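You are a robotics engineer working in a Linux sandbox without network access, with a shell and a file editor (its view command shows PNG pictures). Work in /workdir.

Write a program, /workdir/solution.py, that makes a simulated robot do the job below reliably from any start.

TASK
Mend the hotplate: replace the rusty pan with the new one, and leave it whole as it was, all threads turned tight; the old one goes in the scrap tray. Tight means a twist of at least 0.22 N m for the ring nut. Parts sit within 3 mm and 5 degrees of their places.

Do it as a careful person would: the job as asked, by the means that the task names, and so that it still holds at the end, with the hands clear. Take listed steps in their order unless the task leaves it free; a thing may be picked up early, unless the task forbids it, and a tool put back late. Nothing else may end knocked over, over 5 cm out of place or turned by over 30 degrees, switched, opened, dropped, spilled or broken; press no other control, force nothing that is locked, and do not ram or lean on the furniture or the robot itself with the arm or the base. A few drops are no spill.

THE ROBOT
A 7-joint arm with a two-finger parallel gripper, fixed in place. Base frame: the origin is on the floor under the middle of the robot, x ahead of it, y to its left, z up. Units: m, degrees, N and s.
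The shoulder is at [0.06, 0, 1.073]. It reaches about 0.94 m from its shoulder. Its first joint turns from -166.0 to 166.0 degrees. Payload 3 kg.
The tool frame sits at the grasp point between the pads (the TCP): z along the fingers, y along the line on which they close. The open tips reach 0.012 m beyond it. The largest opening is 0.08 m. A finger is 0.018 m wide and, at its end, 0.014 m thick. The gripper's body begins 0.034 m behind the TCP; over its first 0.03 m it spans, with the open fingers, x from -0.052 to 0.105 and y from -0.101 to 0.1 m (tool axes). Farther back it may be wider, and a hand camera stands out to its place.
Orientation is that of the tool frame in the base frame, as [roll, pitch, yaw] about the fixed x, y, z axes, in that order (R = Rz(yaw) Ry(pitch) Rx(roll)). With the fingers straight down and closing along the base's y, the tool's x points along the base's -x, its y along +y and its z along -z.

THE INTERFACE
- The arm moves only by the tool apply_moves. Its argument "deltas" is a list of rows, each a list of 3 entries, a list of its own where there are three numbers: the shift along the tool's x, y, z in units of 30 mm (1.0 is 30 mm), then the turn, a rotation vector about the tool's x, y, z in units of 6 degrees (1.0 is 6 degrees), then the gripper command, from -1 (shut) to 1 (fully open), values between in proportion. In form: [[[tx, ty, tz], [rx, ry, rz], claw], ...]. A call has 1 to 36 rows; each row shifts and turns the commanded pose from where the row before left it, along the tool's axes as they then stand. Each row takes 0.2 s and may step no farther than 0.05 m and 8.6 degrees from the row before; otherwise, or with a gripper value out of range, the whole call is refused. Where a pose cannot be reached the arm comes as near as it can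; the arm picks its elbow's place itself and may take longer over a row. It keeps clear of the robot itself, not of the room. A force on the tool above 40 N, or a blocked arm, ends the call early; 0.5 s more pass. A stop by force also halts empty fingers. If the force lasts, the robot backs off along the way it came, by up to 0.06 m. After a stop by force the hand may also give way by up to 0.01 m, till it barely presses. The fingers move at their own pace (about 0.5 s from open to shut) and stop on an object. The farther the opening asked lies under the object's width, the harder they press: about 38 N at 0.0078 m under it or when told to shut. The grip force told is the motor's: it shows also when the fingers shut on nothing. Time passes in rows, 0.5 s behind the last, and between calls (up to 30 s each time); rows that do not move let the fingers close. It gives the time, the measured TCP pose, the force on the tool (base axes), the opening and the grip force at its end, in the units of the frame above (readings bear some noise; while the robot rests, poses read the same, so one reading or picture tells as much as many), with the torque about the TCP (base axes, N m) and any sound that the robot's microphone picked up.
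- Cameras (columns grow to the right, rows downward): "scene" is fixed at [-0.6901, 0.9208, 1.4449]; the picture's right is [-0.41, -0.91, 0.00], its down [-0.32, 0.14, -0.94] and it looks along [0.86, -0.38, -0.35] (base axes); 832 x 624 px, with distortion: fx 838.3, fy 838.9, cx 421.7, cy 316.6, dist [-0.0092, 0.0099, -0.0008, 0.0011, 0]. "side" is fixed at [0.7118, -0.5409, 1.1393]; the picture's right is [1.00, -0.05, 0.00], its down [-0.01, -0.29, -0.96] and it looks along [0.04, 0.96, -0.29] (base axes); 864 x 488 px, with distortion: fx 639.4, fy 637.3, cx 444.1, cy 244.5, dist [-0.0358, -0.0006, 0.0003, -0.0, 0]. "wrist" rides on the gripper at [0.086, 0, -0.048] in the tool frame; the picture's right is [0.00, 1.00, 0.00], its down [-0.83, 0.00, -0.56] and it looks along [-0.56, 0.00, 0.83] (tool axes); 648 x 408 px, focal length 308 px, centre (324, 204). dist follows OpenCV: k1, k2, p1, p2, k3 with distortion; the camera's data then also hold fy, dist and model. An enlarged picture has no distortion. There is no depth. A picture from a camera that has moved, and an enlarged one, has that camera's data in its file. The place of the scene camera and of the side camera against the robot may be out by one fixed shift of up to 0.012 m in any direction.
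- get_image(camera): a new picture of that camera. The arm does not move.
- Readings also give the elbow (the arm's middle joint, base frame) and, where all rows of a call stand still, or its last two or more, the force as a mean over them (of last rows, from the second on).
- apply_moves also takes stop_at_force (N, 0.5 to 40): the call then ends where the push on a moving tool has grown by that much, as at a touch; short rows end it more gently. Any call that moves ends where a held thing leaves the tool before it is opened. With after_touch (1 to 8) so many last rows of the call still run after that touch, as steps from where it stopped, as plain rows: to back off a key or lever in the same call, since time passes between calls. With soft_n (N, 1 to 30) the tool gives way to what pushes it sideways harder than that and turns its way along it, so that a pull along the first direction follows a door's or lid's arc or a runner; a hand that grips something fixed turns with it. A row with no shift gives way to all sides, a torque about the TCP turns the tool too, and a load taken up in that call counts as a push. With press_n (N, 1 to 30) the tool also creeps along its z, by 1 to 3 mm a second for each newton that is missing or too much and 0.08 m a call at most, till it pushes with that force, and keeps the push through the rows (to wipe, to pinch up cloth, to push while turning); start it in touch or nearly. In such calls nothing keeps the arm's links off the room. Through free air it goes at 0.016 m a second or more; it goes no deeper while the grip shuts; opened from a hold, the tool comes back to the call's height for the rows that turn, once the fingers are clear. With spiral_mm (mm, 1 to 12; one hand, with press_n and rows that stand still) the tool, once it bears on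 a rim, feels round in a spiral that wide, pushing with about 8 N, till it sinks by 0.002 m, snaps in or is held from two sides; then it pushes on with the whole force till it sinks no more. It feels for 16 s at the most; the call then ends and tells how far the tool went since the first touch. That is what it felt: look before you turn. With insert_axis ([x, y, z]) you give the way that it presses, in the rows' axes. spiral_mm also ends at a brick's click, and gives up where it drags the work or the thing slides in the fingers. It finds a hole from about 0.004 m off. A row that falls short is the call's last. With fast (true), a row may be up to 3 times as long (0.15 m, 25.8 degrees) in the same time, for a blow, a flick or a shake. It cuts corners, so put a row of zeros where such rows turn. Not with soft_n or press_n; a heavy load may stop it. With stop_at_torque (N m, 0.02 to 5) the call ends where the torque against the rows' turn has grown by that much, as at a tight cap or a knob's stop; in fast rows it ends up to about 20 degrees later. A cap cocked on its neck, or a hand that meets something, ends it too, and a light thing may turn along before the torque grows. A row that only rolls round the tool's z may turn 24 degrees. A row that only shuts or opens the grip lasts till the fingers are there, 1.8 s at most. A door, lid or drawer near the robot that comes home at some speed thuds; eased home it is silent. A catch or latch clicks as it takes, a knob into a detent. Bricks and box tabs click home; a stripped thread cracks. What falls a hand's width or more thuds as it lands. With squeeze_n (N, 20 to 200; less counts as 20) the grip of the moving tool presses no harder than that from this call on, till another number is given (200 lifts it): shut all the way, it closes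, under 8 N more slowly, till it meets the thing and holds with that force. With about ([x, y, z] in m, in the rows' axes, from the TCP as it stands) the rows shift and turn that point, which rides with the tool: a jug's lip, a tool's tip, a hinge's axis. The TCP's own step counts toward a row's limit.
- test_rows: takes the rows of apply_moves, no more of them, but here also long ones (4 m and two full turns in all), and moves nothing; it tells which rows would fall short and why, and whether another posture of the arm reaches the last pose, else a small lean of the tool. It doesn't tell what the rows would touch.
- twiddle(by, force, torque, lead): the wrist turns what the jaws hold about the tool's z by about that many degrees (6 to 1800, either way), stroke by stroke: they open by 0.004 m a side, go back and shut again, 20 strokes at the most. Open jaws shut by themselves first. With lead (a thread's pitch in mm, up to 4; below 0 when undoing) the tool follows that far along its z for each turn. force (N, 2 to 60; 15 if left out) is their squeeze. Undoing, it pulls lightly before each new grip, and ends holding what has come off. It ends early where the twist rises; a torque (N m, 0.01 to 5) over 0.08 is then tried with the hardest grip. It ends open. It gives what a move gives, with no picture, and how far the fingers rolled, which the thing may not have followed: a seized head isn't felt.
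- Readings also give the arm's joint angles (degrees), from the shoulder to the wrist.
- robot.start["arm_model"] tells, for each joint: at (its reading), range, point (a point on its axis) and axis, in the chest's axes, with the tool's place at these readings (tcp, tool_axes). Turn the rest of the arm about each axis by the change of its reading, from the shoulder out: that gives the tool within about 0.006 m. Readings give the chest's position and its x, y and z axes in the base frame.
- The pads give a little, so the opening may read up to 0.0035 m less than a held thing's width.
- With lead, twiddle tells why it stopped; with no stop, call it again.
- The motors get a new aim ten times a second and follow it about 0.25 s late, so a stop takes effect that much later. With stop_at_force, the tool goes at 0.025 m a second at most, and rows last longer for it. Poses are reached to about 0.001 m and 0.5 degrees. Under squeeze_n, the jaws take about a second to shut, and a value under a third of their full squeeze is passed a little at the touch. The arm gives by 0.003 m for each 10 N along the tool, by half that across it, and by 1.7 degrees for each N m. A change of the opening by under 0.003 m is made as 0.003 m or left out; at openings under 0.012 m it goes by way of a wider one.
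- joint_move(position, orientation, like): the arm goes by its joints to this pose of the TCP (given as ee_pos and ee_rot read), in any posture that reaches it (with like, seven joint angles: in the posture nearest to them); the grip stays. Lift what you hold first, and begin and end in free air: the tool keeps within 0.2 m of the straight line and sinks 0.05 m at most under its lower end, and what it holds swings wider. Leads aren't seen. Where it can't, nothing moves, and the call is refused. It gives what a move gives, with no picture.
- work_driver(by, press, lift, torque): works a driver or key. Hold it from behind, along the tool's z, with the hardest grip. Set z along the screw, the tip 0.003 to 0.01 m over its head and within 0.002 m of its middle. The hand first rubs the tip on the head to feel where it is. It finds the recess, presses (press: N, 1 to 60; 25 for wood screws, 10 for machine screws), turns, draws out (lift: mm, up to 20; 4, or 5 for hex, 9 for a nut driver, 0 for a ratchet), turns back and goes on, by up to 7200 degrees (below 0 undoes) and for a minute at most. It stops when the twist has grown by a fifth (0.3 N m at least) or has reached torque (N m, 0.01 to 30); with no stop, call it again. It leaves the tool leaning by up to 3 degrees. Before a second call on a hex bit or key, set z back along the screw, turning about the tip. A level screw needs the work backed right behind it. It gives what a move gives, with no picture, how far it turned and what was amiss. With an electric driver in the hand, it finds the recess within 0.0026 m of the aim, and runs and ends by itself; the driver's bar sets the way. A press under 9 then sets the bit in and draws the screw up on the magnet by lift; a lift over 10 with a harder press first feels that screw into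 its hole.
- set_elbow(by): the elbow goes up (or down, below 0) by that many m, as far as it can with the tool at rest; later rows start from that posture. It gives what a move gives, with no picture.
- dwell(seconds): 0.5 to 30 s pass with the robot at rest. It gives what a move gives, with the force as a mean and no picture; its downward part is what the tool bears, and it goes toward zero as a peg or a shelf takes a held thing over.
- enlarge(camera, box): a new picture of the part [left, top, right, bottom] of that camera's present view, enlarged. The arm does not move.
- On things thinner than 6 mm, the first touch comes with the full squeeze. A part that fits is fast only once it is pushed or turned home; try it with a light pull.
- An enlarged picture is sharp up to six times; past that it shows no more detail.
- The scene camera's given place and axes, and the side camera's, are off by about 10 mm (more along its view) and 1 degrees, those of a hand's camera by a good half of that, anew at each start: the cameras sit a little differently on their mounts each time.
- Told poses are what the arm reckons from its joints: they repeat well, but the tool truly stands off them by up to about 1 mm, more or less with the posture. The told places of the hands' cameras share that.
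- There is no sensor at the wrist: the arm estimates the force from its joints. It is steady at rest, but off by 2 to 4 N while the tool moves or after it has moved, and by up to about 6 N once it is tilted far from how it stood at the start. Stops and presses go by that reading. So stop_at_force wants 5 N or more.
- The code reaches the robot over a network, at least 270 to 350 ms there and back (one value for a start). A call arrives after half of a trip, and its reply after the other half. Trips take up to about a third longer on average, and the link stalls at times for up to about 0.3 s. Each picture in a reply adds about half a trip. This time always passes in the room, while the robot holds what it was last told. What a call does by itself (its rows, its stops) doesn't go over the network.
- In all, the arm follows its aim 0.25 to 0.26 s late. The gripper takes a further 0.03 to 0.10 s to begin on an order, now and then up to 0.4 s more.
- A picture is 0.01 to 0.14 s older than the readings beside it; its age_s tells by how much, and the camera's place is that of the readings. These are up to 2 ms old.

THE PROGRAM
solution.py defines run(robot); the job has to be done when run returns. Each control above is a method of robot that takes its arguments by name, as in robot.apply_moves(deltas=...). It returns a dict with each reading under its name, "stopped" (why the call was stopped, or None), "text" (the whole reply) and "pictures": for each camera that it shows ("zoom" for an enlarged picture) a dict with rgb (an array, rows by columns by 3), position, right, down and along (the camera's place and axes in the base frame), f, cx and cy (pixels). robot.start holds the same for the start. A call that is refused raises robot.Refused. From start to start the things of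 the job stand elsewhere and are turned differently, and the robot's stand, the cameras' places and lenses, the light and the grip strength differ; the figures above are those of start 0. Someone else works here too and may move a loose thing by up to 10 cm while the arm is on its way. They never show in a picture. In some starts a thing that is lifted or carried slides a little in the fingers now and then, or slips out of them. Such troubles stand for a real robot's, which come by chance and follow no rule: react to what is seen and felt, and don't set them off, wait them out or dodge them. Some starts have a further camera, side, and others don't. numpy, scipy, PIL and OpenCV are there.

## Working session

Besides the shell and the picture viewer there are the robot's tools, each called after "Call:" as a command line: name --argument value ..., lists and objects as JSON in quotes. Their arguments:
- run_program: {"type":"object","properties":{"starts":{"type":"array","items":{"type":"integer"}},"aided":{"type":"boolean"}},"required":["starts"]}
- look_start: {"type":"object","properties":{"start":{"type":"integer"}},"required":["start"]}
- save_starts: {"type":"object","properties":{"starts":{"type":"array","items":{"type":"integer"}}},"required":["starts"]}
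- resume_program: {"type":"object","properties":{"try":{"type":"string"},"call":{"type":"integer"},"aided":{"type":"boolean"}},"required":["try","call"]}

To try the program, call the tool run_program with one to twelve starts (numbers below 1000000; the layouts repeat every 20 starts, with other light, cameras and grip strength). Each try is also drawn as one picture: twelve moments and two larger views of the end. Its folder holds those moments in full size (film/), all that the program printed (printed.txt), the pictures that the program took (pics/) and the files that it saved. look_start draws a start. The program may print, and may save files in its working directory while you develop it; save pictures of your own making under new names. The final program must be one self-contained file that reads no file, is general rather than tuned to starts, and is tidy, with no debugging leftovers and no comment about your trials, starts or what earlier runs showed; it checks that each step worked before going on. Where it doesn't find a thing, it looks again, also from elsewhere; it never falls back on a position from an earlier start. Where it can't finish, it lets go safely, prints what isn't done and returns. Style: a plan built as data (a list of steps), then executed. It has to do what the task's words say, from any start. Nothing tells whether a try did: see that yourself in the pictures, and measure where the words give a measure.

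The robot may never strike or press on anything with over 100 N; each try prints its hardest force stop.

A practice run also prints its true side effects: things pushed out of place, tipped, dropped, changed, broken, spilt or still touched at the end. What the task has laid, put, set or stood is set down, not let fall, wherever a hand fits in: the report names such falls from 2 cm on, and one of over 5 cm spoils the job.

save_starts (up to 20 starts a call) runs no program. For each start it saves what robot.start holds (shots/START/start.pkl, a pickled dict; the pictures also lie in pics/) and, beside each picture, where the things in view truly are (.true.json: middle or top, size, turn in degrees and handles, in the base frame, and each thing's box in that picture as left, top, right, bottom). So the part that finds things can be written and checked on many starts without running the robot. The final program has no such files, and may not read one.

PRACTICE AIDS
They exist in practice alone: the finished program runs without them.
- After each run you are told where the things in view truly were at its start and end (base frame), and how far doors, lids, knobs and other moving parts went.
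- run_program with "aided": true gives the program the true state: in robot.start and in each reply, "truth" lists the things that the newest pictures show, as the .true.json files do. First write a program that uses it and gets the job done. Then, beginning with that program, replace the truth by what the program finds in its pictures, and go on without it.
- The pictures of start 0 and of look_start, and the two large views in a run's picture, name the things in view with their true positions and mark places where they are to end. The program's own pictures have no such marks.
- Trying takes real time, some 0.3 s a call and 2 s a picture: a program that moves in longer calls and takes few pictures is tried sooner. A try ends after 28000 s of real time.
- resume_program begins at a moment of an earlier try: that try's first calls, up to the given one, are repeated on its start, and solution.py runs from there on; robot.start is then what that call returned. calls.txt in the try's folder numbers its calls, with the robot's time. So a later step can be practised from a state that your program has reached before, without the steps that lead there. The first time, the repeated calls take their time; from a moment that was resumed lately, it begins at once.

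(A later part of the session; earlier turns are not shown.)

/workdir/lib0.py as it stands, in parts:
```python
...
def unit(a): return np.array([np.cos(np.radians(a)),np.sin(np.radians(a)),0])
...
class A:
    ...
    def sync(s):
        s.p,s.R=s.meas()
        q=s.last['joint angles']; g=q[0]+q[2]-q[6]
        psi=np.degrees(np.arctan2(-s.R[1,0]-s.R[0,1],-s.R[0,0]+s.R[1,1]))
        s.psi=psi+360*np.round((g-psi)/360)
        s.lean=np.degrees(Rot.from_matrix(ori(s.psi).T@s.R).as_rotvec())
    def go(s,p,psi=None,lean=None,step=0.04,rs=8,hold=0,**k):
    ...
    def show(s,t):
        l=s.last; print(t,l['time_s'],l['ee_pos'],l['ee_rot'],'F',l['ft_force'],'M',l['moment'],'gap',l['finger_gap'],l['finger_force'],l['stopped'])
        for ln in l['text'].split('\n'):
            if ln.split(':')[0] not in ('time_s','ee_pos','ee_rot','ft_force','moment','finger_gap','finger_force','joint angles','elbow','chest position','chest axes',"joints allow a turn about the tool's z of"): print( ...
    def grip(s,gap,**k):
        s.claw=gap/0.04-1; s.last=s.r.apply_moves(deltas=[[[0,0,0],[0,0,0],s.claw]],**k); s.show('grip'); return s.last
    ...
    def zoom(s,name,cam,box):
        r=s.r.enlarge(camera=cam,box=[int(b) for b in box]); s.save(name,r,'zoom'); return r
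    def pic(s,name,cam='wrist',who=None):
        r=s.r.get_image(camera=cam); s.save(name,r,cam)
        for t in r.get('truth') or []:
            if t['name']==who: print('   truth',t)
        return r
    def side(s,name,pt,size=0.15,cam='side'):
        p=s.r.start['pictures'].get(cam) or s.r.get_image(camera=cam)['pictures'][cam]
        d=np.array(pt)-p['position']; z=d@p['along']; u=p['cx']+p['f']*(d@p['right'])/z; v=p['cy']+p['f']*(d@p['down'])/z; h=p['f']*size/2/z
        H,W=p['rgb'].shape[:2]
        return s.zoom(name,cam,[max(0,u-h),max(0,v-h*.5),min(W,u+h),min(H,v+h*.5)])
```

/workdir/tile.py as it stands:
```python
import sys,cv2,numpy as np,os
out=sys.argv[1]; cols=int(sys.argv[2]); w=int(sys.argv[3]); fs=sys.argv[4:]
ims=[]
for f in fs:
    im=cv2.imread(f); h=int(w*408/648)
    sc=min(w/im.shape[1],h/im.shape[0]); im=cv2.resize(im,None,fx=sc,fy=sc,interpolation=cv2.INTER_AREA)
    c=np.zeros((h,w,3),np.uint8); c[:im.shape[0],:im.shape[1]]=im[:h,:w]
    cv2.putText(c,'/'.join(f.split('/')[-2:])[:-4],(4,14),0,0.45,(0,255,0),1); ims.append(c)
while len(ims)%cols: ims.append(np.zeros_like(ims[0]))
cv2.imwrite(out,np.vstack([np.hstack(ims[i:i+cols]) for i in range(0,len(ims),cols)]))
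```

View /workdir/pics/t.png

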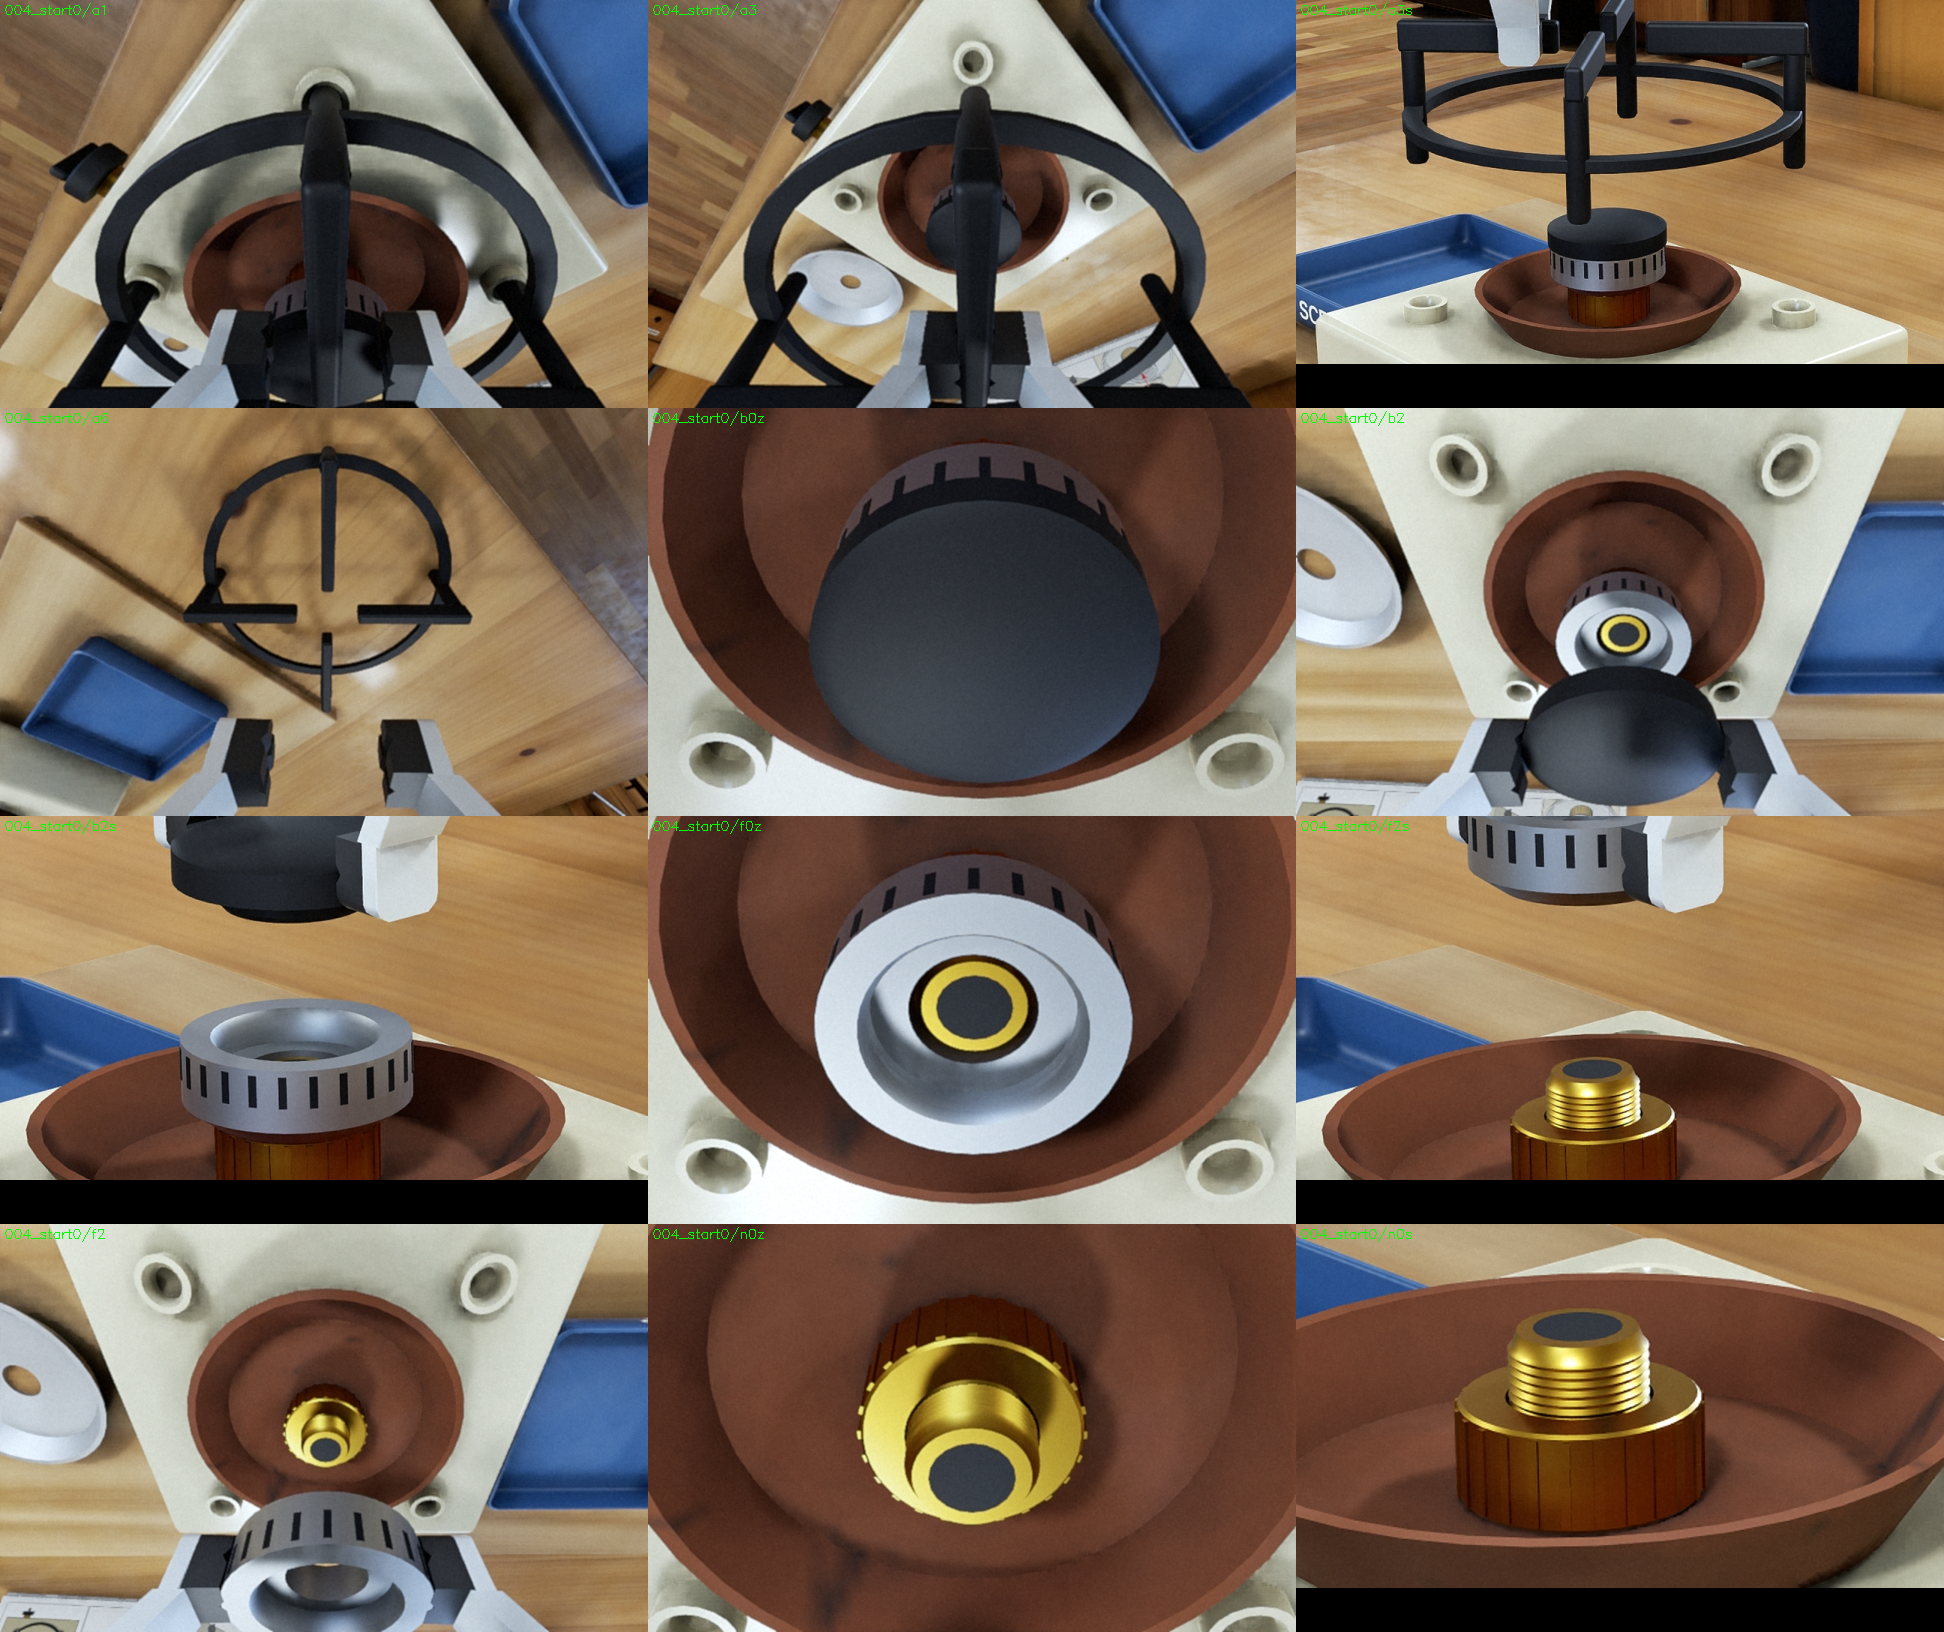

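```bash
cd /workdir; cat lib0.py > solution.py; cat >> solution.py <<'E'
def run(robot):
    a=A(robot)
    c=np.array([0.6698,0.3106,0.0]); hy=-49
    a.claw=0.3
    a.go(c+0.85*Z,41,(0,0,0))
    a.go(c+0.8275*Z,stop_at_force=10); a.pic('n1',who='ring nut')
    a.grip(0)
    for i in range(4):
        a.last=robot.twiddle(by=-720,lead=-1.5,torque=1.0,force=30); a.show('tw'); a.sync()
        a.pic('t%d'%i,who='ring nut'); a.side('t%ds'%i,c+0.835*Z,0.1)
        if a.last['finger_force']>5: break
E
```

```text
(no output)
```

Call:
resume_program --try "004_start0" --call 57 --aided true

```text
start 0: the program ran to its end; ended at 173 s after 12 calls; force stops 0; side effects: hob nut is still touched; picture: runs/005_start0/film.png
truly, at the start (base frame, m): hotplate middle [0.669, 0.31, 0.793], turned -49.0 degrees; new pan middle [0.817, 0.157, 0.756], turned -93.0 degrees; flame crown middle [0.67, 0.311, 0.839], turned -49.0 degrees; burner cap middle [0.67, 0.311, 0.85], turned -49.0 degrees; pot grate middle [0.67, 0.311, 0.844], turned -49.0 degrees; ring nut middle [0.67, 0.311, 0.821], turned -49.0 degrees; rusty pan middle [0.67, 0.311, 0.819], turned -49.0 degrees; scrap tray top [0.562, 0.497, 0.751], turned -48.0 degrees
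truly, at the end (base frame, m): hotplate middle [0.669, 0.31, 0.793], turned -49.0 degrees; new pan middle [0.817, 0.157, 0.756], turned -93.0 degrees; flame crown middle [0.467, 0.431, 0.757], turned -49.0 degrees; burner cap middle [0.408, 0.498, 0.755], turned -49.0 degrees; pot grate middle [0.417, 0.717, 0.769], turned -49.0 degrees; ring nut middle [0.669, 0.311, 0.83], turned -30.0 degrees; rusty pan middle [0.67, 0.311, 0.819], turned -49.0 degrees; scrap tray top [0.562, 0.497, 0.751], turned -48.0 degrees; maple pastry board middle [0.716, 0.34, 0.741], turned -48.0 degrees; scrap tray middle [0.562, 0.497, 0.759], turned -48.0 degrees; green cutting board middle [0.774, 0.406, 0.59], turned -45.0 degrees
go 82.0 [0.6703, 0.3094, 0.8505] [179.9, 0.0, -139.0] F [0.3, 1.9, -1.3] M [-0.02, -0.04, -0.27] gap 0.0518 0.0 None
go 83.8 [0.6706, 0.3093, 0.8282] [179.9, 0.0, -139.0] F [-0.7, -0.6, 0.1] M [0.36, 0.03, -0.04] gap 0.0518 0.1 None
   truth {'name': 'ring nut', 'centre': [0.67, 0.311, 0.821], 'size': [0.037, 0.037, 0.016], 'yaw': -49.0, 'tilt': 0, 'foot_top_z': [0.813, 0.829]}
grip 86.1 [0.6695, 0.3108, 0.8278] [179.8, 0.0, -139.0] F [-5.4, 2.6, 3.6] M [-0.02, 0.09, -0.15] gap 0.0363 38.5 None
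     | mean force: [-3.62, 2.66, 1.8]
tw 137.3 [0.6689, 0.3109, 0.8313] [-179.9, 0.3, 40.4] F [0.3, -0.6, 0.6] M [0.15, -0.17, -0.08] gap 0.0555 0.0 None
     | mean force: [0.32, -0.61, 0.66]
     | fingers rolled: -720.0
     | strokes: 5
   truth {'name': 'ring nut', 'centre': [0.67, 0.31, 0.824], 'size': [0.037, 0.037, 0.016], 'yaw': -50.0, 'tilt': 0, 'foot_top_z': [0.816, 0.832]}
tw 171.3 [0.6679, 0.311, 0.838] [179.4, 0.5, 60.7] F [-0.4, -0.2, -1.2] M [0.15, -0.03, -0.28] gap 0.0363 29.7 it has come off its thread and is still held
     | fingers rolled: -380.0
     | strokes: 3
     | stopped: it has come off its thread and is still held
   truth {'name': 'ring nut', 'centre': [0.669, 0.31, 0.83], 'size': [0.037, 0.037, 0.016], 'yaw': -30.0, 'tilt': 0, 'foot_top_z': [0.822, 0.838]}
```

```bash
cd /workdir; cat lib0.py > solution.py; cat >> solution.py <<'E'
def run(robot):
    a=A(robot)
    c=np.array([0.6698,0.3106,0.0]); hy=-49
    B=lambda x,y: np.array([0.716,0.34,0])+x*unit(-48)+y*unit(42)
    a.show('s'); print(a.psi,a.lean,a.last['joint angles'])
    a.go(a.p+0.03*Z,step=0.004,stop_at_force=12); a.pic('n2',who='ring nut'); a.side('n2s',c+0.85*Z,0.1)
    a.go(c+0.90*Z,41,(0,0,0)); a.pic('n3',who='ring nut'); a.zoom('n3z','wrist',[200,200,448,408]); a.zoom('n3y','wrist',[224,130,424,280]);a.side('n3s',c+0.825*Z,0.08)
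    spot=B(-0.43,-0.14)
    a.go(spot+0.9*Z); a.go(spot+0.76*Z); a.go(spot+0.74*Z,step=0.003,stop_at_force=6); a.grip(0.055); a.go(spot+0.82*Z); a.pic('n4',who='ring nut'); a.zoom('n4z','wrist',[224,130,424,280]); a.go(spot+0.92*Z)
    a.go(c+0.92*Z); a.pic('p0')
E
```

```text
(no output)
```

Call:
resume_program --try "005_start0" --call 69 --aided true

```text
start 0: the program ran to its end; ended at 202 s after 20 calls; force stops 0; side effects: none; picture: runs/006_start0/film.png
truly, at the start (base frame, m): hotplate middle [0.669, 0.31, 0.793], turned -49.0 degrees; new pan middle [0.817, 0.157, 0.756], turned -93.0 degrees; flame crown middle [0.67, 0.311, 0.839], turned -49.0 degrees; burner cap middle [0.67, 0.311, 0.85], turned -49.0 degrees; pot grate middle [0.67, 0.311, 0.844], turned -49.0 degrees; ring nut middle [0.67, 0.311, 0.821], turned -49.0 degrees; rusty pan middle [0.67, 0.311, 0.819], turned -49.0 degrees; scrap tray top [0.562, 0.497, 0.751], turned -48.0 degrees
truly, at the end (base frame, m): hotplate middle [0.669, 0.31, 0.793], turned -49.0 degrees; new pan middle [0.817, 0.157, 0.756], turned -93.0 degrees; flame crown middle [0.467, 0.431, 0.757], turned -49.0 degrees; burner cap middle [0.408, 0.498, 0.755], turned -49.0 degrees; pot grate middle [0.417, 0.717, 0.769], turned -49.0 degrees; ring nut middle [0.324, 0.565, 0.743], turned 131.0 degrees; rusty pan middle [0.67, 0.311, 0.819], turned -49.0 degrees; scrap tray top [0.562, 0.497, 0.751], turned -48.0 degrees; maple pastry board middle [0.716, 0.34, 0.741], turned -48.0 degrees; scrap tray middle [0.562, 0.497, 0.759], turned -48.0 degrees; green cutting board middle [0.774, 0.406, 0.59], turned -45.0 degrees
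s 172.8 [0.6679, 0.3109, 0.8377] [179.4, 0.5, 60.7] F [-0.4, -0.2, -1.2] M [0.15, -0.02, -0.27] gap 0.0363 37.4 None
     | 12.14 times; it has an f, cx and cy of its own
240.70261803441696 [-5.99984769e-01 -5.00009138e-01 -1.14038763e-14] [-7.6, 50.5, 42.3, 92.9, -41.4, 53.4, -190.4]
go 175.4 [0.6678, 0.3114, 0.8687] [179.4, 0.5, 60.7] F [0.6, -0.8, -1.3] M [0.09, 0.16, -0.31] gap 0.0363 37.6 None
   truth {'name': 'ring nut', 'centre': [0.669, 0.311, 0.861], 'size': [0.037, 0.037, 0.016], 'yaw': -30.0, 'tilt': 0, 'foot_top_z': [0.853, 0.869]}
go 183.4 [0.6706, 0.3109, 0.8991] [-179.8, 0.0, -138.4] F [0.2, -1.7, -0.2] M [0.08, 0.22, 0.0] gap 0.0363 37.7 None
   truth {'name': 'ring nut', 'centre': [0.67, 0.31, 0.891], 'size': [0.037, 0.037, 0.016], 'yaw': 131.0, 'tilt': 1, 'foot_top_z': [0.883, 0.9]}
go 189.6 [0.3239, 0.5647, 0.8996] [180.0, 0.0, -138.7] F [0.2, 0.9, 0.2] M [0.07, -0.15, -0.33] gap 0.0363 37.4 None
go 191.2 [0.324, 0.5653, 0.7595] [179.9, 0.1, -138.7] F [-0.4, -0.1, -0.5] M [0.06, 0.03, -0.05] gap 0.0363 38.0 None
go 193.2 [0.3236, 0.565, 0.7509] [179.9, 0.0, -138.7] F [-0.7, 0.4, 1.6] M [-0.01, -0.12, -0.07] gap 0.0363 37.5 stopped in row 5: the force on the tool changed by as much as was asked; the commanded pose now lies on the row's line, as far along as the tool got
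     | stopped in row 5: the force on the tool changed by as much as was asked; the commanded pose now lies on the row's line, as far along as the tool got
grip 194.5 [0.3236, 0.565, 0.7509] [179.9, 0.0, -138.7] F [-0.7, 0.6, 1.3] M [-0.03, -0.13, -0.08] gap 0.0555 0.1 None
     | mean force: [-0.68, 0.54, 1.31]
go 195.7 [0.3238, 0.5651, 0.8196] [179.9, 0.1, -138.7] F [0.2, 0.2, -0.4] M [0.18, 0.19, -0.18] gap 0.0555 0.1 None
   truth {'name': 'ring nut', 'centre': [0.324, 0.565, 0.743], 'size': [0.037, 0.037, 0.016], 'yaw': 131.0, 'tilt': 0, 'foot_top_z': [0.735, 0.751]}
go 198.3 [0.3238, 0.5653, 0.9205] [179.9, 0.0, -138.7] F [-0.5, -0.9, -1.5] M [0.17, -0.09, -0.23] gap 0.0555 0.0 None
go 201.3 [0.6697, 0.3096, 0.9208] [179.7, -0.1, -138.7] F [-1.0, 0.7, -0.4] M [0.17, -0.11, -0.24] gap 0.0555 0.0 None
```

```bash
cd /workdir; cat lib0.py > solution.py; cat >> solution.py <<'E'
def run(robot):
    a=A(robot)
    c=np.array([0.817,0.157,0.747]); 
    out=unit(221); psi=131
    for th,gap in [(20,0.018),(0,0.026)]:
        t=np.radians(th)
        ztcp=max(0.012*np.cos(t)+(gap/2+0.014)*np.sin(t)+0.0015,0.0165)
        ztip=ztcp-0.012*np.cos(t)
        zm=(ztip+0.018)/2; rm=0.0605-(0.018-zm)*np.tan(np.radians(36))
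        r=rm+(ztcp-zm)*np.tan(t)
        g=c+r*out+ztcp*Z
        print('r',r,'z',ztcp)
        a.claw=gap/0.04-1
        a.go(np.r_[g[:2],0.92],psi,(th,0,0)); a.go(g+0.03*Z); a.pic('q%d_0'%th)
        a.go(g,step=0.005,stop_at_force=8); a.pic('q%d_1'%th,who='new pan'); a.side('q%d_1s'%th,g,0.25)
        a.grip(0); a.pic('q%d_2'%th,who='new pan'); a.side('q%d_2s'%th,g,0.25)
        a.go(g+0.08*Z,step=0.01,hold=3); a.pic('q%d_3'%th,who='new pan'); a.side('q%d_3s'%th,g+0.06*Z,0.25)
        a.go(g+0.002*Z,step=0.005,stop_at_force=10); a.pic('q%d_4'%th,who='new pan'); a.side('q%d_4s'%th,g,0.25)
        a.grip(gap); a.go(g+0.08*Z); r=a.pic('q%d_5'%th,who='new pan')
        c[:2]=[t for t in r['truth'] if t['name']=='new pan'][0]['centre'][:2]
E
```

```text
(no output)
```

Call:
resume_program --try "006_start0" --call 89 --aided true

```text
start 0: the program ran to its end; ended at 253 s after 44 calls; force stops 0; side effects: none; picture: runs/007_start0/film.png
truly, at the start (base frame, m): hotplate middle [0.669, 0.31, 0.793], turned -49.0 degrees; new pan middle [0.817, 0.157, 0.756], turned -93.0 degrees; flame crown middle [0.67, 0.311, 0.839], turned -49.0 degrees; burner cap middle [0.67, 0.311, 0.85], turned -49.0 degrees; pot grate middle [0.67, 0.311, 0.844], turned -49.0 degrees; ring nut middle [0.67, 0.311, 0.821], turned -49.0 degrees; rusty pan middle [0.67, 0.311, 0.819], turned -49.0 degrees; scrap tray top [0.562, 0.497, 0.751], turned -48.0 degrees
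truly, at the end (base frame, m): hotplate middle [0.669, 0.31, 0.793], turned -49.0 degrees; new pan middle [0.806, 0.144, 0.756], turned -94.0 degrees; flame crown middle [0.467, 0.431, 0.757], turned -49.0 degrees; burner cap middle [0.408, 0.498, 0.755], turned -49.0 degrees; pot grate middle [0.417, 0.717, 0.769], turned -49.0 degrees; ring nut middle [0.324, 0.565, 0.743], turned 131.0 degrees; rusty pan middle [0.67, 0.311, 0.819], turned -49.0 degrees; scrap tray top [0.562, 0.497, 0.751], turned -48.0 degrees; maple pastry board middle [0.716, 0.34, 0.741], turned -48.0 degrees; green cutting board middle [0.774, 0.406, 0.59], turned -45.0 degrees; scrap tray middle [0.562, 0.497, 0.759], turned -48.0 degrees
-1.0, 0.6, 1.0] M [0.15, -0.05, -0.07] gap 0.0181 0.0 None
     | mean force: [-1.17, 0.58, 1.38]
go 228.7 [0.7704, 0.1164, 0.8474] [-159.9, 0.1, -49.2] F [-1.0, 0.6, -0.5] M [-0.13, 0.12, -0.1] gap 0.0181 0.2 None
   truth {'name': 'new pan', 'centre': [0.817, 0.155, 0.756], 'size': [0.124, 0.124, 0.018], 'yaw': -94.0, 'tilt': 0, 'foot_top_z': [0.747, 0.765]}
r 0.055595837935963816 z 0.0165
go 230.7 [0.7738, 0.1173, 0.9194] [179.9, -0.2, -49.3] F [-1.1, -1.4, 0.1] M [0.21, -0.08, -0.16] gap 0.0259 0.1 None
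go 232.4 [0.7743, 0.1178, 0.7935] [-180.0, -0.3, -49.2] F [-0.9, -0.6, 1.0] M [0.12, -0.05, -0.05] gap 0.0259 0.1 None
go 235.3 [0.7731, 0.1176, 0.7629] [-180.0, -0.3, -49.2] F [1.9, -0.4, 1.2] M [0.01, 0.1, -0.05] gap 0.0259 0.0 None
   truth {'name': 'new pan', 'centre': [0.817, 0.155, 0.756], 'size': [0.124, 0.124, 0.018], 'yaw': -94.0, 'tilt': 0, 'foot_top_z': [0.747, 0.765]}
grip 238.3 [0.7746, 0.1182, 0.7658] [-179.0, -0.1, -49.0] F [-2.4, -0.8, 5.3] M [0.57, -0.5, -0.13] gap 0.0096 37.8 None
     | mean force: [-0.7, -0.77, 4.09]
   truth {'name': 'new pan', 'centre': [0.817, 0.154, 0.757], 'size': [0.124, 0.124, 0.018], 'yaw': -94.0, 'tilt': 1, 'foot_top_z': [0.746, 0.768]}
go 243.0 [0.7733, 0.118, 0.8428] [179.9, -0.2, -49.2] F [0.7, 0.3, -1.0] M [0.02, -0.12, -0.04] gap 0.0022 37.8 None
     | mean force: [0.5, -0.01, -0.96]
   truth {'name': 'new pan', 'centre': [0.808, 0.147, 0.803], 'size': [0.124, 0.124, 0.018], 'yaw': -89.0, 'tilt': 34, 'foot_top_z': [0.747, 0.859]}
go 247.2 [0.7746, 0.118, 0.816] [-179.1, -0.1, -49.2] F [0.2, -0.5, 4.4] M [0.49, -0.34, -0.29] gap 0.0022 38.2 stopped in row 8: the force on the tool changed by as much as was asked; the commanded pose now lies on the row's line, as far along as the tool got
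     | stopped in row 8: the force on the tool changed by as much as was asked; the commanded pose now lies on the row's line, as far along as the tool got
   truth {'name': 'new pan', 'centre': [0.811, 0.149, 0.78], 'size': [0.124, 0.124, 0.018], 'yaw': -90.0, 'tilt': 30, 'foot_top_z': [0.728, 0.831]}
grip 251.1 [0.7746, 0.1183, 0.8166] [-178.7, -0.2, -49.2] F [0.1, -1.2, 1.9] M [0.3, -0.06, -0.22] gap 0.0263 0.1 None
     | mean force: [-0.01, -1.13, 1.99]
go 252.1 [0.7741, 0.1181, 0.8408] [-179.8, -0.1, -49.1] F [-0.9, 0.2, -0.4] M [0.15, -0.14, -0.11] gap 0.0263 0.1 None
   truth {'name': 'new pan', 'centre': [0.806, 0.144, 0.756], 'size': [0.124, 0.124, 0.018], 'yaw': -94.0, 'tilt': 0, 'foot_top_z': [0.747, 0.765]}
```

```bash
cd /workdir; R=runs/007_start0; cut -c1-200 $R/printed.txt | grep -v '|' | head -18; python3 tile.py pics/t.png 3 648 $R/{q20_1s,q20_2s,q20_3s,q20_1,q20_2,q20_3,q0_2s,q0_3s,q0_3}.png runs/006_start0/{n3z,n3y,n3s}.png
```

```text
r 0.059896750740549426 z 0.020642774745921282
go 205.8 [0.7712, 0.1186, 0.9205] [-160.0, 0.1, -49.1] F [-0.3, -0.1, 1.1] M [0.11, 0.04, 0.0] gap 0.0181 0.0 None
go 207.6 [0.7714, 0.1177, 0.7987] [-160.0, 0.0, -49.1] F [0.0, -0.6, 1.9] M [0.04, -0.01, -0.12] gap 0.0181 0.0 None
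go 210.3 [0.7709, 0.1177, 0.7679] [-160.0, 0.0, -49.1] F [-0.5, 0.5, 1.0] M [-0.02, 0.07, -0.08] gap 0.0181 0.0 None
   truth {'name': 'new pan', 'centre': [0.817, 0.157, 0.756], 'size': [0.124, 0.124, 0.018], 'yaw': -93.0, 'tilt': 0, 'foot_top_z': [0.747, 0.765]}
grip 213.4 [0.7716, 0.118, 0.7702] [-159.3, -0.1, -48.9] F [-1.4, 0.5, 2.5] M [0.26, -0.15, 0.08] gap 0.0033 38.1 None
   truth {'name': 'new pan', 'centre': [0.818, 0.157, 0.757], 'size': [0.124, 0.124, 0.018], 'yaw': -94.0, 'tilt': 1, 'foot_top_z': [0.746, 0.768]}
go 218.2 [0.7704, 0.1172, 0.8482] [-160.1, 0.0, -49.2] F [0.6, -0.2, -0.1] M [0.08, 0.17, -0.12] gap 0.0022 38.1 None
   truth {'name': 'new pan', 'centre': [0.815, 0.154, 0.823], 'size': [0.124, 0.124, 0.018], 'yaw': -93.0, 'tilt': 13, 'foot_top_z': [0.794, 0.852]}
go 224.0 [0.7711, 0.1164, 0.7717] [-159.1, -0.1, -49.1] F [-2.2, 0.5, 5.5] M [0.21, -0.26, -0.04] gap 0.0033 37.5 None
   truth {'name': 'new pan', 'centre': [0.817, 0.155, 0.758], 'size': [0.124, 0.124, 0.018], 'yaw': -94.0, 'tilt': 2, 'foot_top_z': [0.746, 0.769]}
grip 227.4 [0.7712, 0.1169, 0.7717] [-159.2, 0.0, -49.2] F [-1.0, 0.6, 1.0] M [0.15, -0.05, -0.07] gap 0.0181 0.0 None
go 228.7 [0.7704, 0.1164, 0.8474] [-159.9, 0.1, -49.2] F [-1.0, 0.6, -0.5] M [-0.13, 0.12, -0.1] gap 0.0181 0.2 None
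   truth {'name': 'new pan', 'centre': [0.817, 0.155, 0.756], 'size': [0.124, 0.124, 0.018], 'yaw': -94.0, 'tilt': 0, 'foot_top_z': [0.747, 0.765]}
r 0.055595837935963816 z 0.0165
go 230.7 [0.7738, 0.1173, 0.9194] [179.9, -0.2, -49.3] F [-1.1, -1.4, 0.1] M [0.21, -0.08, -0.16] gap 0.0259 0.1 None
go 232.4 [0.7743, 0.1178, 0.7935] [-180.0, -0.3, -49.2] F [-0.9, -0.6, 1.0] M [0.12, -0.05, -0.05] gap 0.0259 0.1 None
go 235.3 [0.7731, 0.1176, 0.7629] [-180.0, -0.3, -49.2] F [1.9, -0.4, 1.2] M [0.01, 0.1, -0.05] gap 0.0259 0.0 None
```

View /workdir/pics/t.png

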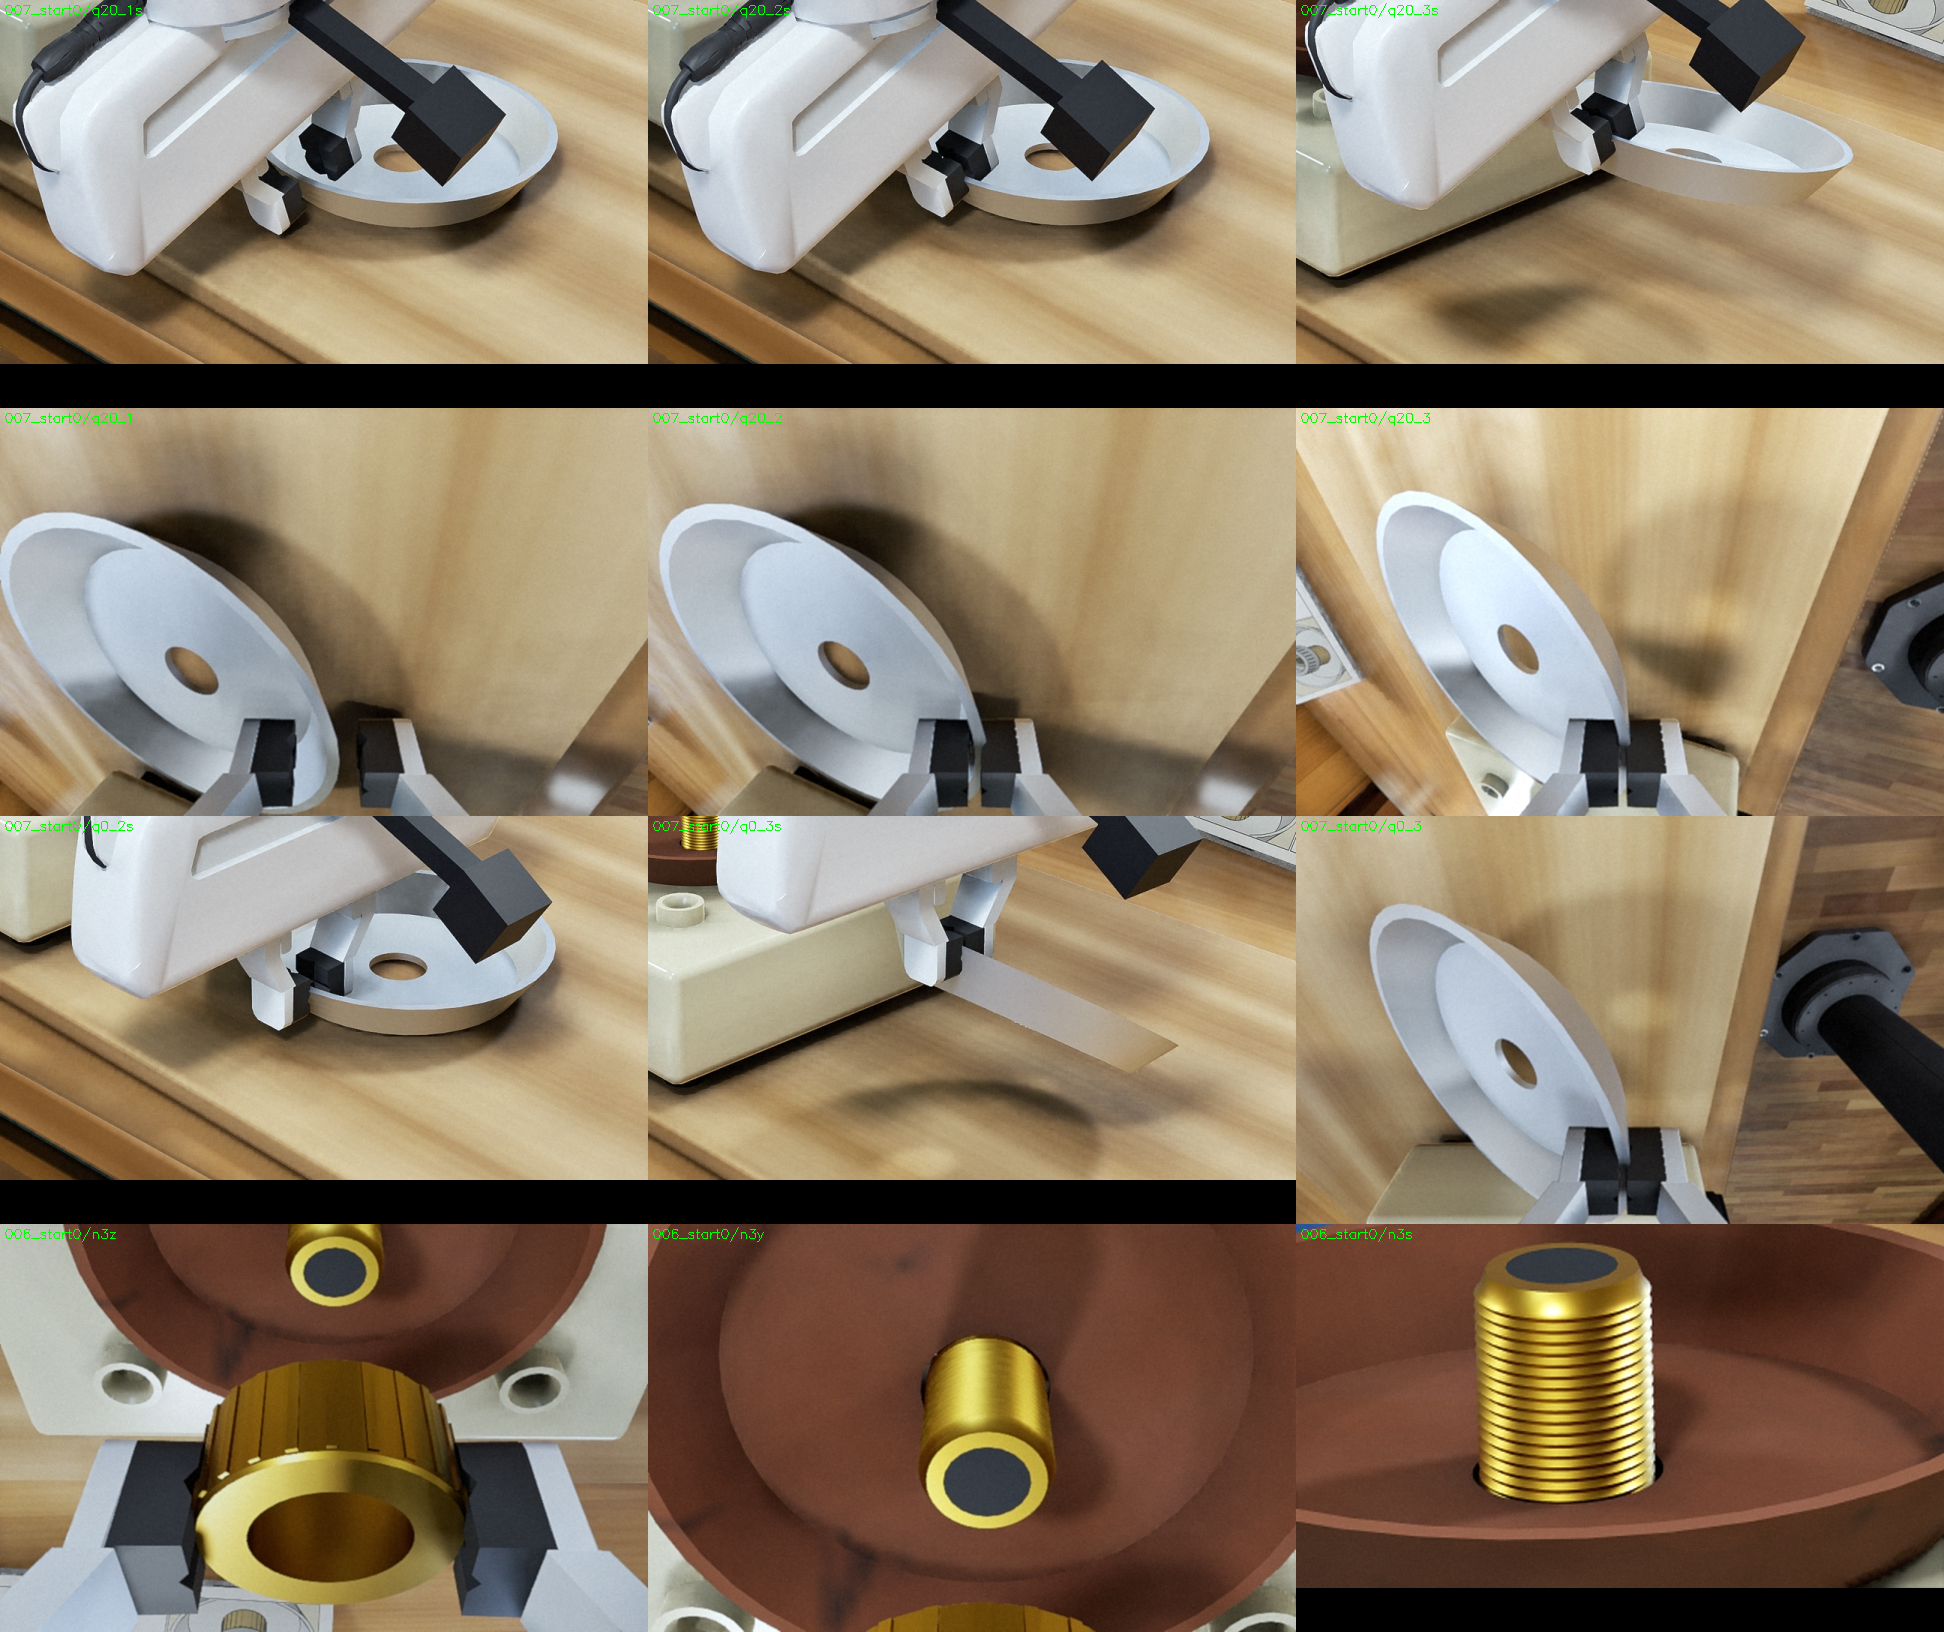

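```bash
cd /workdir; cat lib0.py > solution.py; cat >> solution.py <<'E'
def run(robot):
    a=A(robot)
    c=np.array([0.6692,0.3110,0.0]); hy=-49
    spot=np.array([0.3236,0.565,0])
    a.go(spot+0.92*Z,41,(0,0,0)); a.go(spot+0.77*Z); a.go(spot+0.7505*Z,step=0.005); a.grip(0)
    a.go(spot+0.9*Z); a.go(c+0.9*Z); a.go(c+0.862*Z); a.pic('m0',who='ring nut'); a.zoom('m0z','wrist',[200,200,448,408])
    a.go(c+0.82*Z,step=0.002,stop_at_force=7); a.pic('m1',who='ring nut')
    a.last=robot.dwell(seconds=1); a.show('dw')
    for i in range(4):
        a.last=robot.twiddle(by=720,lead=1.5,torque=0.35,force=30); a.show('tw'); a.sync(); print(a.last['joint angles'], {k:v for k,v in a.last.items() if k not in ('text','pictures')})
        a.pic('t%d'%i,who='ring nut'); a.side('t%ds'%i,c+0.835*Z,0.1)
        if a.last['stopped']: break
E
```

```text
(no output)
```

Call:
resume_program --try "006_start0" --call 89 --aided true

```text
start 0: the program ran to its end; ended at 317 s after 20 calls; force stops 0; side effects: none; picture: runs/008_start0/film.png
truly, at the start (base frame, m): hotplate middle [0.669, 0.31, 0.793], turned -49.0 degrees; new pan middle [0.817, 0.157, 0.756], turned -93.0 degrees; flame crown middle [0.67, 0.311, 0.839], turned -49.0 degrees; burner cap middle [0.67, 0.311, 0.85], turned -49.0 degrees; pot grate middle [0.67, 0.311, 0.844], turned -49.0 degrees; ring nut middle [0.67, 0.311, 0.821], turned -49.0 degrees; rusty pan middle [0.67, 0.311, 0.819], turned -49.0 degrees; scrap tray top [0.562, 0.497, 0.751], turned -48.0 degrees
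truly, at the end (base frame, m): hotplate middle [0.668, 0.31, 0.793], turned -49.0 degrees; new pan middle [0.817, 0.157, 0.756], turned -93.0 degrees; flame crown middle [0.467, 0.431, 0.757], turned -49.0 degrees; burner cap middle [0.408, 0.498, 0.755], turned -49.0 degrees; pot grate middle [0.417, 0.717, 0.769], turned -49.0 degrees; ring nut middle [0.669, 0.311, 0.821], turned 107.0 degrees; rusty pan middle [0.669, 0.311, 0.819], turned -49.0 degrees; scrap tray top [0.562, 0.497, 0.751], turned -48.0 degrees; maple pastry board middle [0.716, 0.34, 0.741], turned -48.0 degrees; scrap tray middle [0.562, 0.497, 0.759], turned -48.0 degrees; green cutting board middle [0.774, 0.406, 0.59], turned -45.0 degrees
0.24, -0.03, -0.09] gap 0.0555 0.0 the twist at the wrist rose to the torque asked for
     | mean force: [0.55, -0.74, -0.01]
     | fingers rolled: 374.0
     | strokes: 5
     | stopped: the twist at the wrist rose to the torque asked for
[12.7, 42.9, 16.7, 94.4, -16.6, 45.5, -40.0] {'stopped': 'the twist at the wrist rose to the torque asked for', 'time_s': 315.4, 'ee_pos': [0.6679, 0.3111, 0.8278], 'ee_rot': [180.0, -0.5, -103.1], 'ft_force': [0.5, -0.8, 0.0], 'mean force': [0.55, -0.74, -0.01], 'moment': [0.24, -0.03, -0.09], 'finger_gap': 0.0555, 'finger_force': 0.0, 'joint angles': [12.7, 42.9, 16.7, 94.4, -16.6, 45.5, -40.0], 'elbow': [0.3209, 0.0833, 1.2511], 'chest position': [-0.0001, 0.0, 1.073], 'chest axes': [[1.0, 0.0, 0.0], [0.0, 1.0, 0.0], [0.0, 0.0, 1.0]], 'fingers rolled': 374.0, 'strokes': 5, 'truth': [{'name': 'hotplate', 'centre': [0.668, 0.31, 0.793], 'size': [0.21, 0.25, 0.093], 'yaw': -49.0, 'tilt': 0, 'foot_top_z': [0.747, 0.84]}, {'name': 'new pan', 'centre': [0.817, 0.157, 0.756], 'size': [0.124, 0.124, 0.018], 'yaw': -93.0, 'tilt':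 0, 'foot_top_z': [0.747, 0.765]}, {'name': 'flame crown', 'centre': [0.467, 0.431, 0.757], 'size': [0.052, 0.052, 0.02], 'yaw': -49.0, 'tilt': 0, 'foot_top_z': [0.747, 0.767]}, {'name': 'burner cap', 'centre': [0.408, 0.498, 0.755], 'size': [0.055, 0.055, 0.016], 'yaw': -49.0, 'tilt': 0, 'foot_top_z': [0.747, 0.763]}, {'name': 'pot grate', 'centre': [0.417, 0.717, 0.769], 'size': [0.18, 0.18, 0.068], 'yaw': -49.0, 'tilt': 0, 'foot_top_z': [0.735, 0.803]}, {'name': 'ring nut', 'centre': [0.669, 0.311, 0.821], 'size': [0.037, 0.037, 0.016], 'yaw': 107.0, 'tilt': 0, 'foot_top_z': [0.813, 0.829]}, {'name': 'rusty pan', 'centre': [0.669, 0.311, 0.819], 'size': [0.124, 0.124, 0.018], 'yaw': -49.0, 'tilt': 0, 'foot_top_z': [0.81, 0.828]}, {'name': 'scrap tray', 'top': [0.562, 0.497, 0.751], 'size': [0.152, 0.142], 'yaw': -48.0}, {'name': 'maple pastry board', 'centre': [0.716, 0.34, 0.741], 'size': [0.72, 0.33, 0.012], 'yaw': -48.0, 'tilt': 0, 'foot_top_z': [0.735, 0.747]}, {'name': 'scrap tray', 'centre': [0.562, 0.497, 0.759], 'size': [0.16, 0.15, 0.025], 'yaw': -48.0, 'tilt': 0, 'foot_top_z': [0.747, 0.772]}, {'name': 'green cutting board', 'centre': [0.774, 0.406, 0.59], 'size': [0.72, 0.33, 0.012], 'yaw': -45.0, 'tilt': 0, 'foot_top_z': [0.584, 0.596]}]}
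   truth {'name': 'ring nut', 'centre': [0.669, 0.311, 0.821], 'size': [0.037, 0.037, 0.016], 'yaw': 107.0, 'tilt': 0, 'foot_top_z': [0.813, 0.829]}
```

```bash
cd /workdir; R=runs/008_start0; cut -c1-200 $R/printed.txt; cat $R/calls.txt | tail -22
```

```text
go 205.2 [0.3244, 0.5657, 0.9193] [-179.7, 0.1, -139.0] F [0.4, 0.4, 1.2] M [0.06, 0.01, -0.07] gap 0.0551 0.0 None
go 206.9 [0.3242, 0.5653, 0.7698] [-180.0, 0.1, -138.9] F [-0.1, 0.2, 0.9] M [0.01, -0.14, -0.17] gap 0.0551 0.0 None
go 208.6 [0.3234, 0.5657, 0.7494] [-179.9, 0.1, -138.8] F [-0.2, 0.0, 1.0] M [0.04, -0.07, -0.01] gap 0.0551 0.1 None
grip 209.9 [0.3238, 0.5664, 0.7492] [-179.9, 0.1, -139.2] F [-0.6, -0.3, 0.0] M [0.11, -0.18, -0.16] gap 0.0363 37.9 None
     | mean force: [-0.6, -0.31, 0.35]
go 211.6 [0.3236, 0.565, 0.8993] [-179.9, 0.0, -139.3] F [0.1, 0.3, -1.1] M [-0.15, 0.01, -0.21] gap 0.0363 38.0 None
go 214.7 [0.6691, 0.3117, 0.8994] [179.9, 0.0, -139.2] F [1.0, -0.1, -0.5] M [0.18, 0.28, -0.17] gap 0.0363 37.7 None
go 215.9 [0.6691, 0.3121, 0.862] [180.0, 0.1, -139.2] F [-0.1, -1.7, -0.1] M [0.31, -0.15, -0.04] gap 0.0363 37.6 None
   truth {'name': 'ring nut', 'centre': [0.67, 0.311, 0.856], 'size': [0.037, 0.037, 0.016], 'yaw': 131.0, 'tilt': 0, 'foot_top_z': [0.848, 0.864]}
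go 221.4 [0.6687, 0.3115, 0.8318] [-179.9, 0.1, -139.2] F [-1.0, -0.2, -1.1] M [0.03, -0.14, -0.05] gap 0.0363 37.6 stopped in row 17: the force on the tool changed by as much as was asked; the comman
     | stopped in row 17: the force on the tool changed by as much as was asked; the commanded pose now lies on the row's line, as far along as the tool got
   truth {'name': 'ring nut', 'centre': [0.669, 0.311, 0.825], 'size': [0.037, 0.037, 0.016], 'yaw': 131.0, 'tilt': 0, 'foot_top_z': [0.817, 0.833]}
dw 223.8 [0.6687, 0.3115, 0.8318] [-179.9, 0.1, -139.2] F [-0.9, 0.0, -0.9] M [0.03, -0.14, -0.05] gap 0.0363 38.3 None
     | mean force: [-0.83, -0.03, -0.92]
tw 275.7 [0.6677, 0.3111, 0.8293] [-179.3, 0.1, -139.8] F [-0.5, 0.9, 0.8] M [-0.11, -0.08, -0.1] gap 0.0555 0.1 None
     | mean force: [-0.15, 0.94, 1.05]
     | fingers rolled: 720.0
     | strokes: 6
[18.6, 41.5, 9.9, 95.3, -10.3, 43.8, -6.8] {'stopped': None, 'time_s': 275.7, 'ee_pos': [0.6677, 0.3111, 0.8293], 'ee_rot': [-179.3, 0.1, -139.8], 'ft_force': [-0.5, 0.9, 0.8], 'mean force': [-0.15, 0
   truth {'name': 'ring nut', 'centre': [0.669, 0.311, 0.822], 'size': [0.037, 0.037, 0.016], 'yaw': 130.0, 'tilt': 0, 'foot_top_z': [0.814, 0.83]}
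tw 315.4 [0.6679, 0.3111, 0.8278] [180.0, -0.5, -103.1] F [0.5, -0.8, 0.0] M [0.24, -0.03, -0.09] gap 0.0555 0.0 the twist at the wrist rose to the torque asked for
     | mean force: [0.55, -0.74, -0.01]
     | fingers rolled: 374.0
     | strokes: 5
     | stopped: the twist at the wrist rose to the torque asked for
[12.7, 42.9, 16.7, 94.4, -16.6, 45.5, -40.0] {'stopped': 'the twist at the wrist rose to the torque asked for', 'time_s': 315.4, 'ee_pos': [0.6679, 0.3111, 0.8278], 'ee_rot': [180.0, -0.5, -103.1], 'f
   truth {'name': 'ring nut', 'centre': [0.669, 0.311, 0.821], 'size': [0.037, 0.037, 0.016], 'yaw': 107.0, 'tilt': 0, 'foot_top_z': [0.813, 0.829]}
88 201.3 s apply_moves
89 201.9 s get_image
90 205.2 s apply_moves
91 206.9 s apply_moves
92 208.6 s apply_moves
93 209.9 s apply_moves
94 211.6 s apply_moves
95 214.7 s apply_moves
96 215.9 s apply_moves
97 216.3 s get_image
98 216.8 s enlarge
99 221.4 s apply_moves
100 221.8 s get_image
101 223.8 s dwell
102 275.7 s twiddle
103 276.1 s get_image
104 276.7 s get_image
105 277.3 s enlarge
106 315.4 s twiddle
107 315.7 s get_image
108 316.3 s get_image
109 316.9 s enlarge
```

```bash
cd /workdir; cat lib0.py > solution.py; cat >> solution.py <<'E'
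def run(robot):
    a=A(robot)
    def tr():
        r=robot.get_image(camera='wrist'); d={t['name']:t for t in r['truth']}
        return [(d[n]['yaw'],d[n]['centre']) for n in ('ring nut','hotplate') if n in d]
    def turn(d,n=1):
        a.last=robot.apply_moves(deltas=[[[0,0,0],[0,0,d/6/n],a.claw]]*n+[[[0,0,0],[0,0,0],a.claw]]*2)
        l=a.last; print(d,l['ee_rot'],l['moment'],l['ft_force'],l['finger_gap'],l['stopped'],[x for x in l['text'].split('\n') if 'sound' in x or 'hear' in x],tr())
    print('free')
    for d in [3,3,3,-3,-3,-3]: turn(d,3)
    a.grip(0)
    print('undo')
    for d in [-1,-1,-2,-4,-8,-8,-8,-8]: turn(d,3)
    print('tighten')
    for d in [4,8,8,4,4,4,4,4,4,4,4,4,4,4,4]: turn(d,3)
    a.grip(0.055)
E
```

```text
(no output)
```

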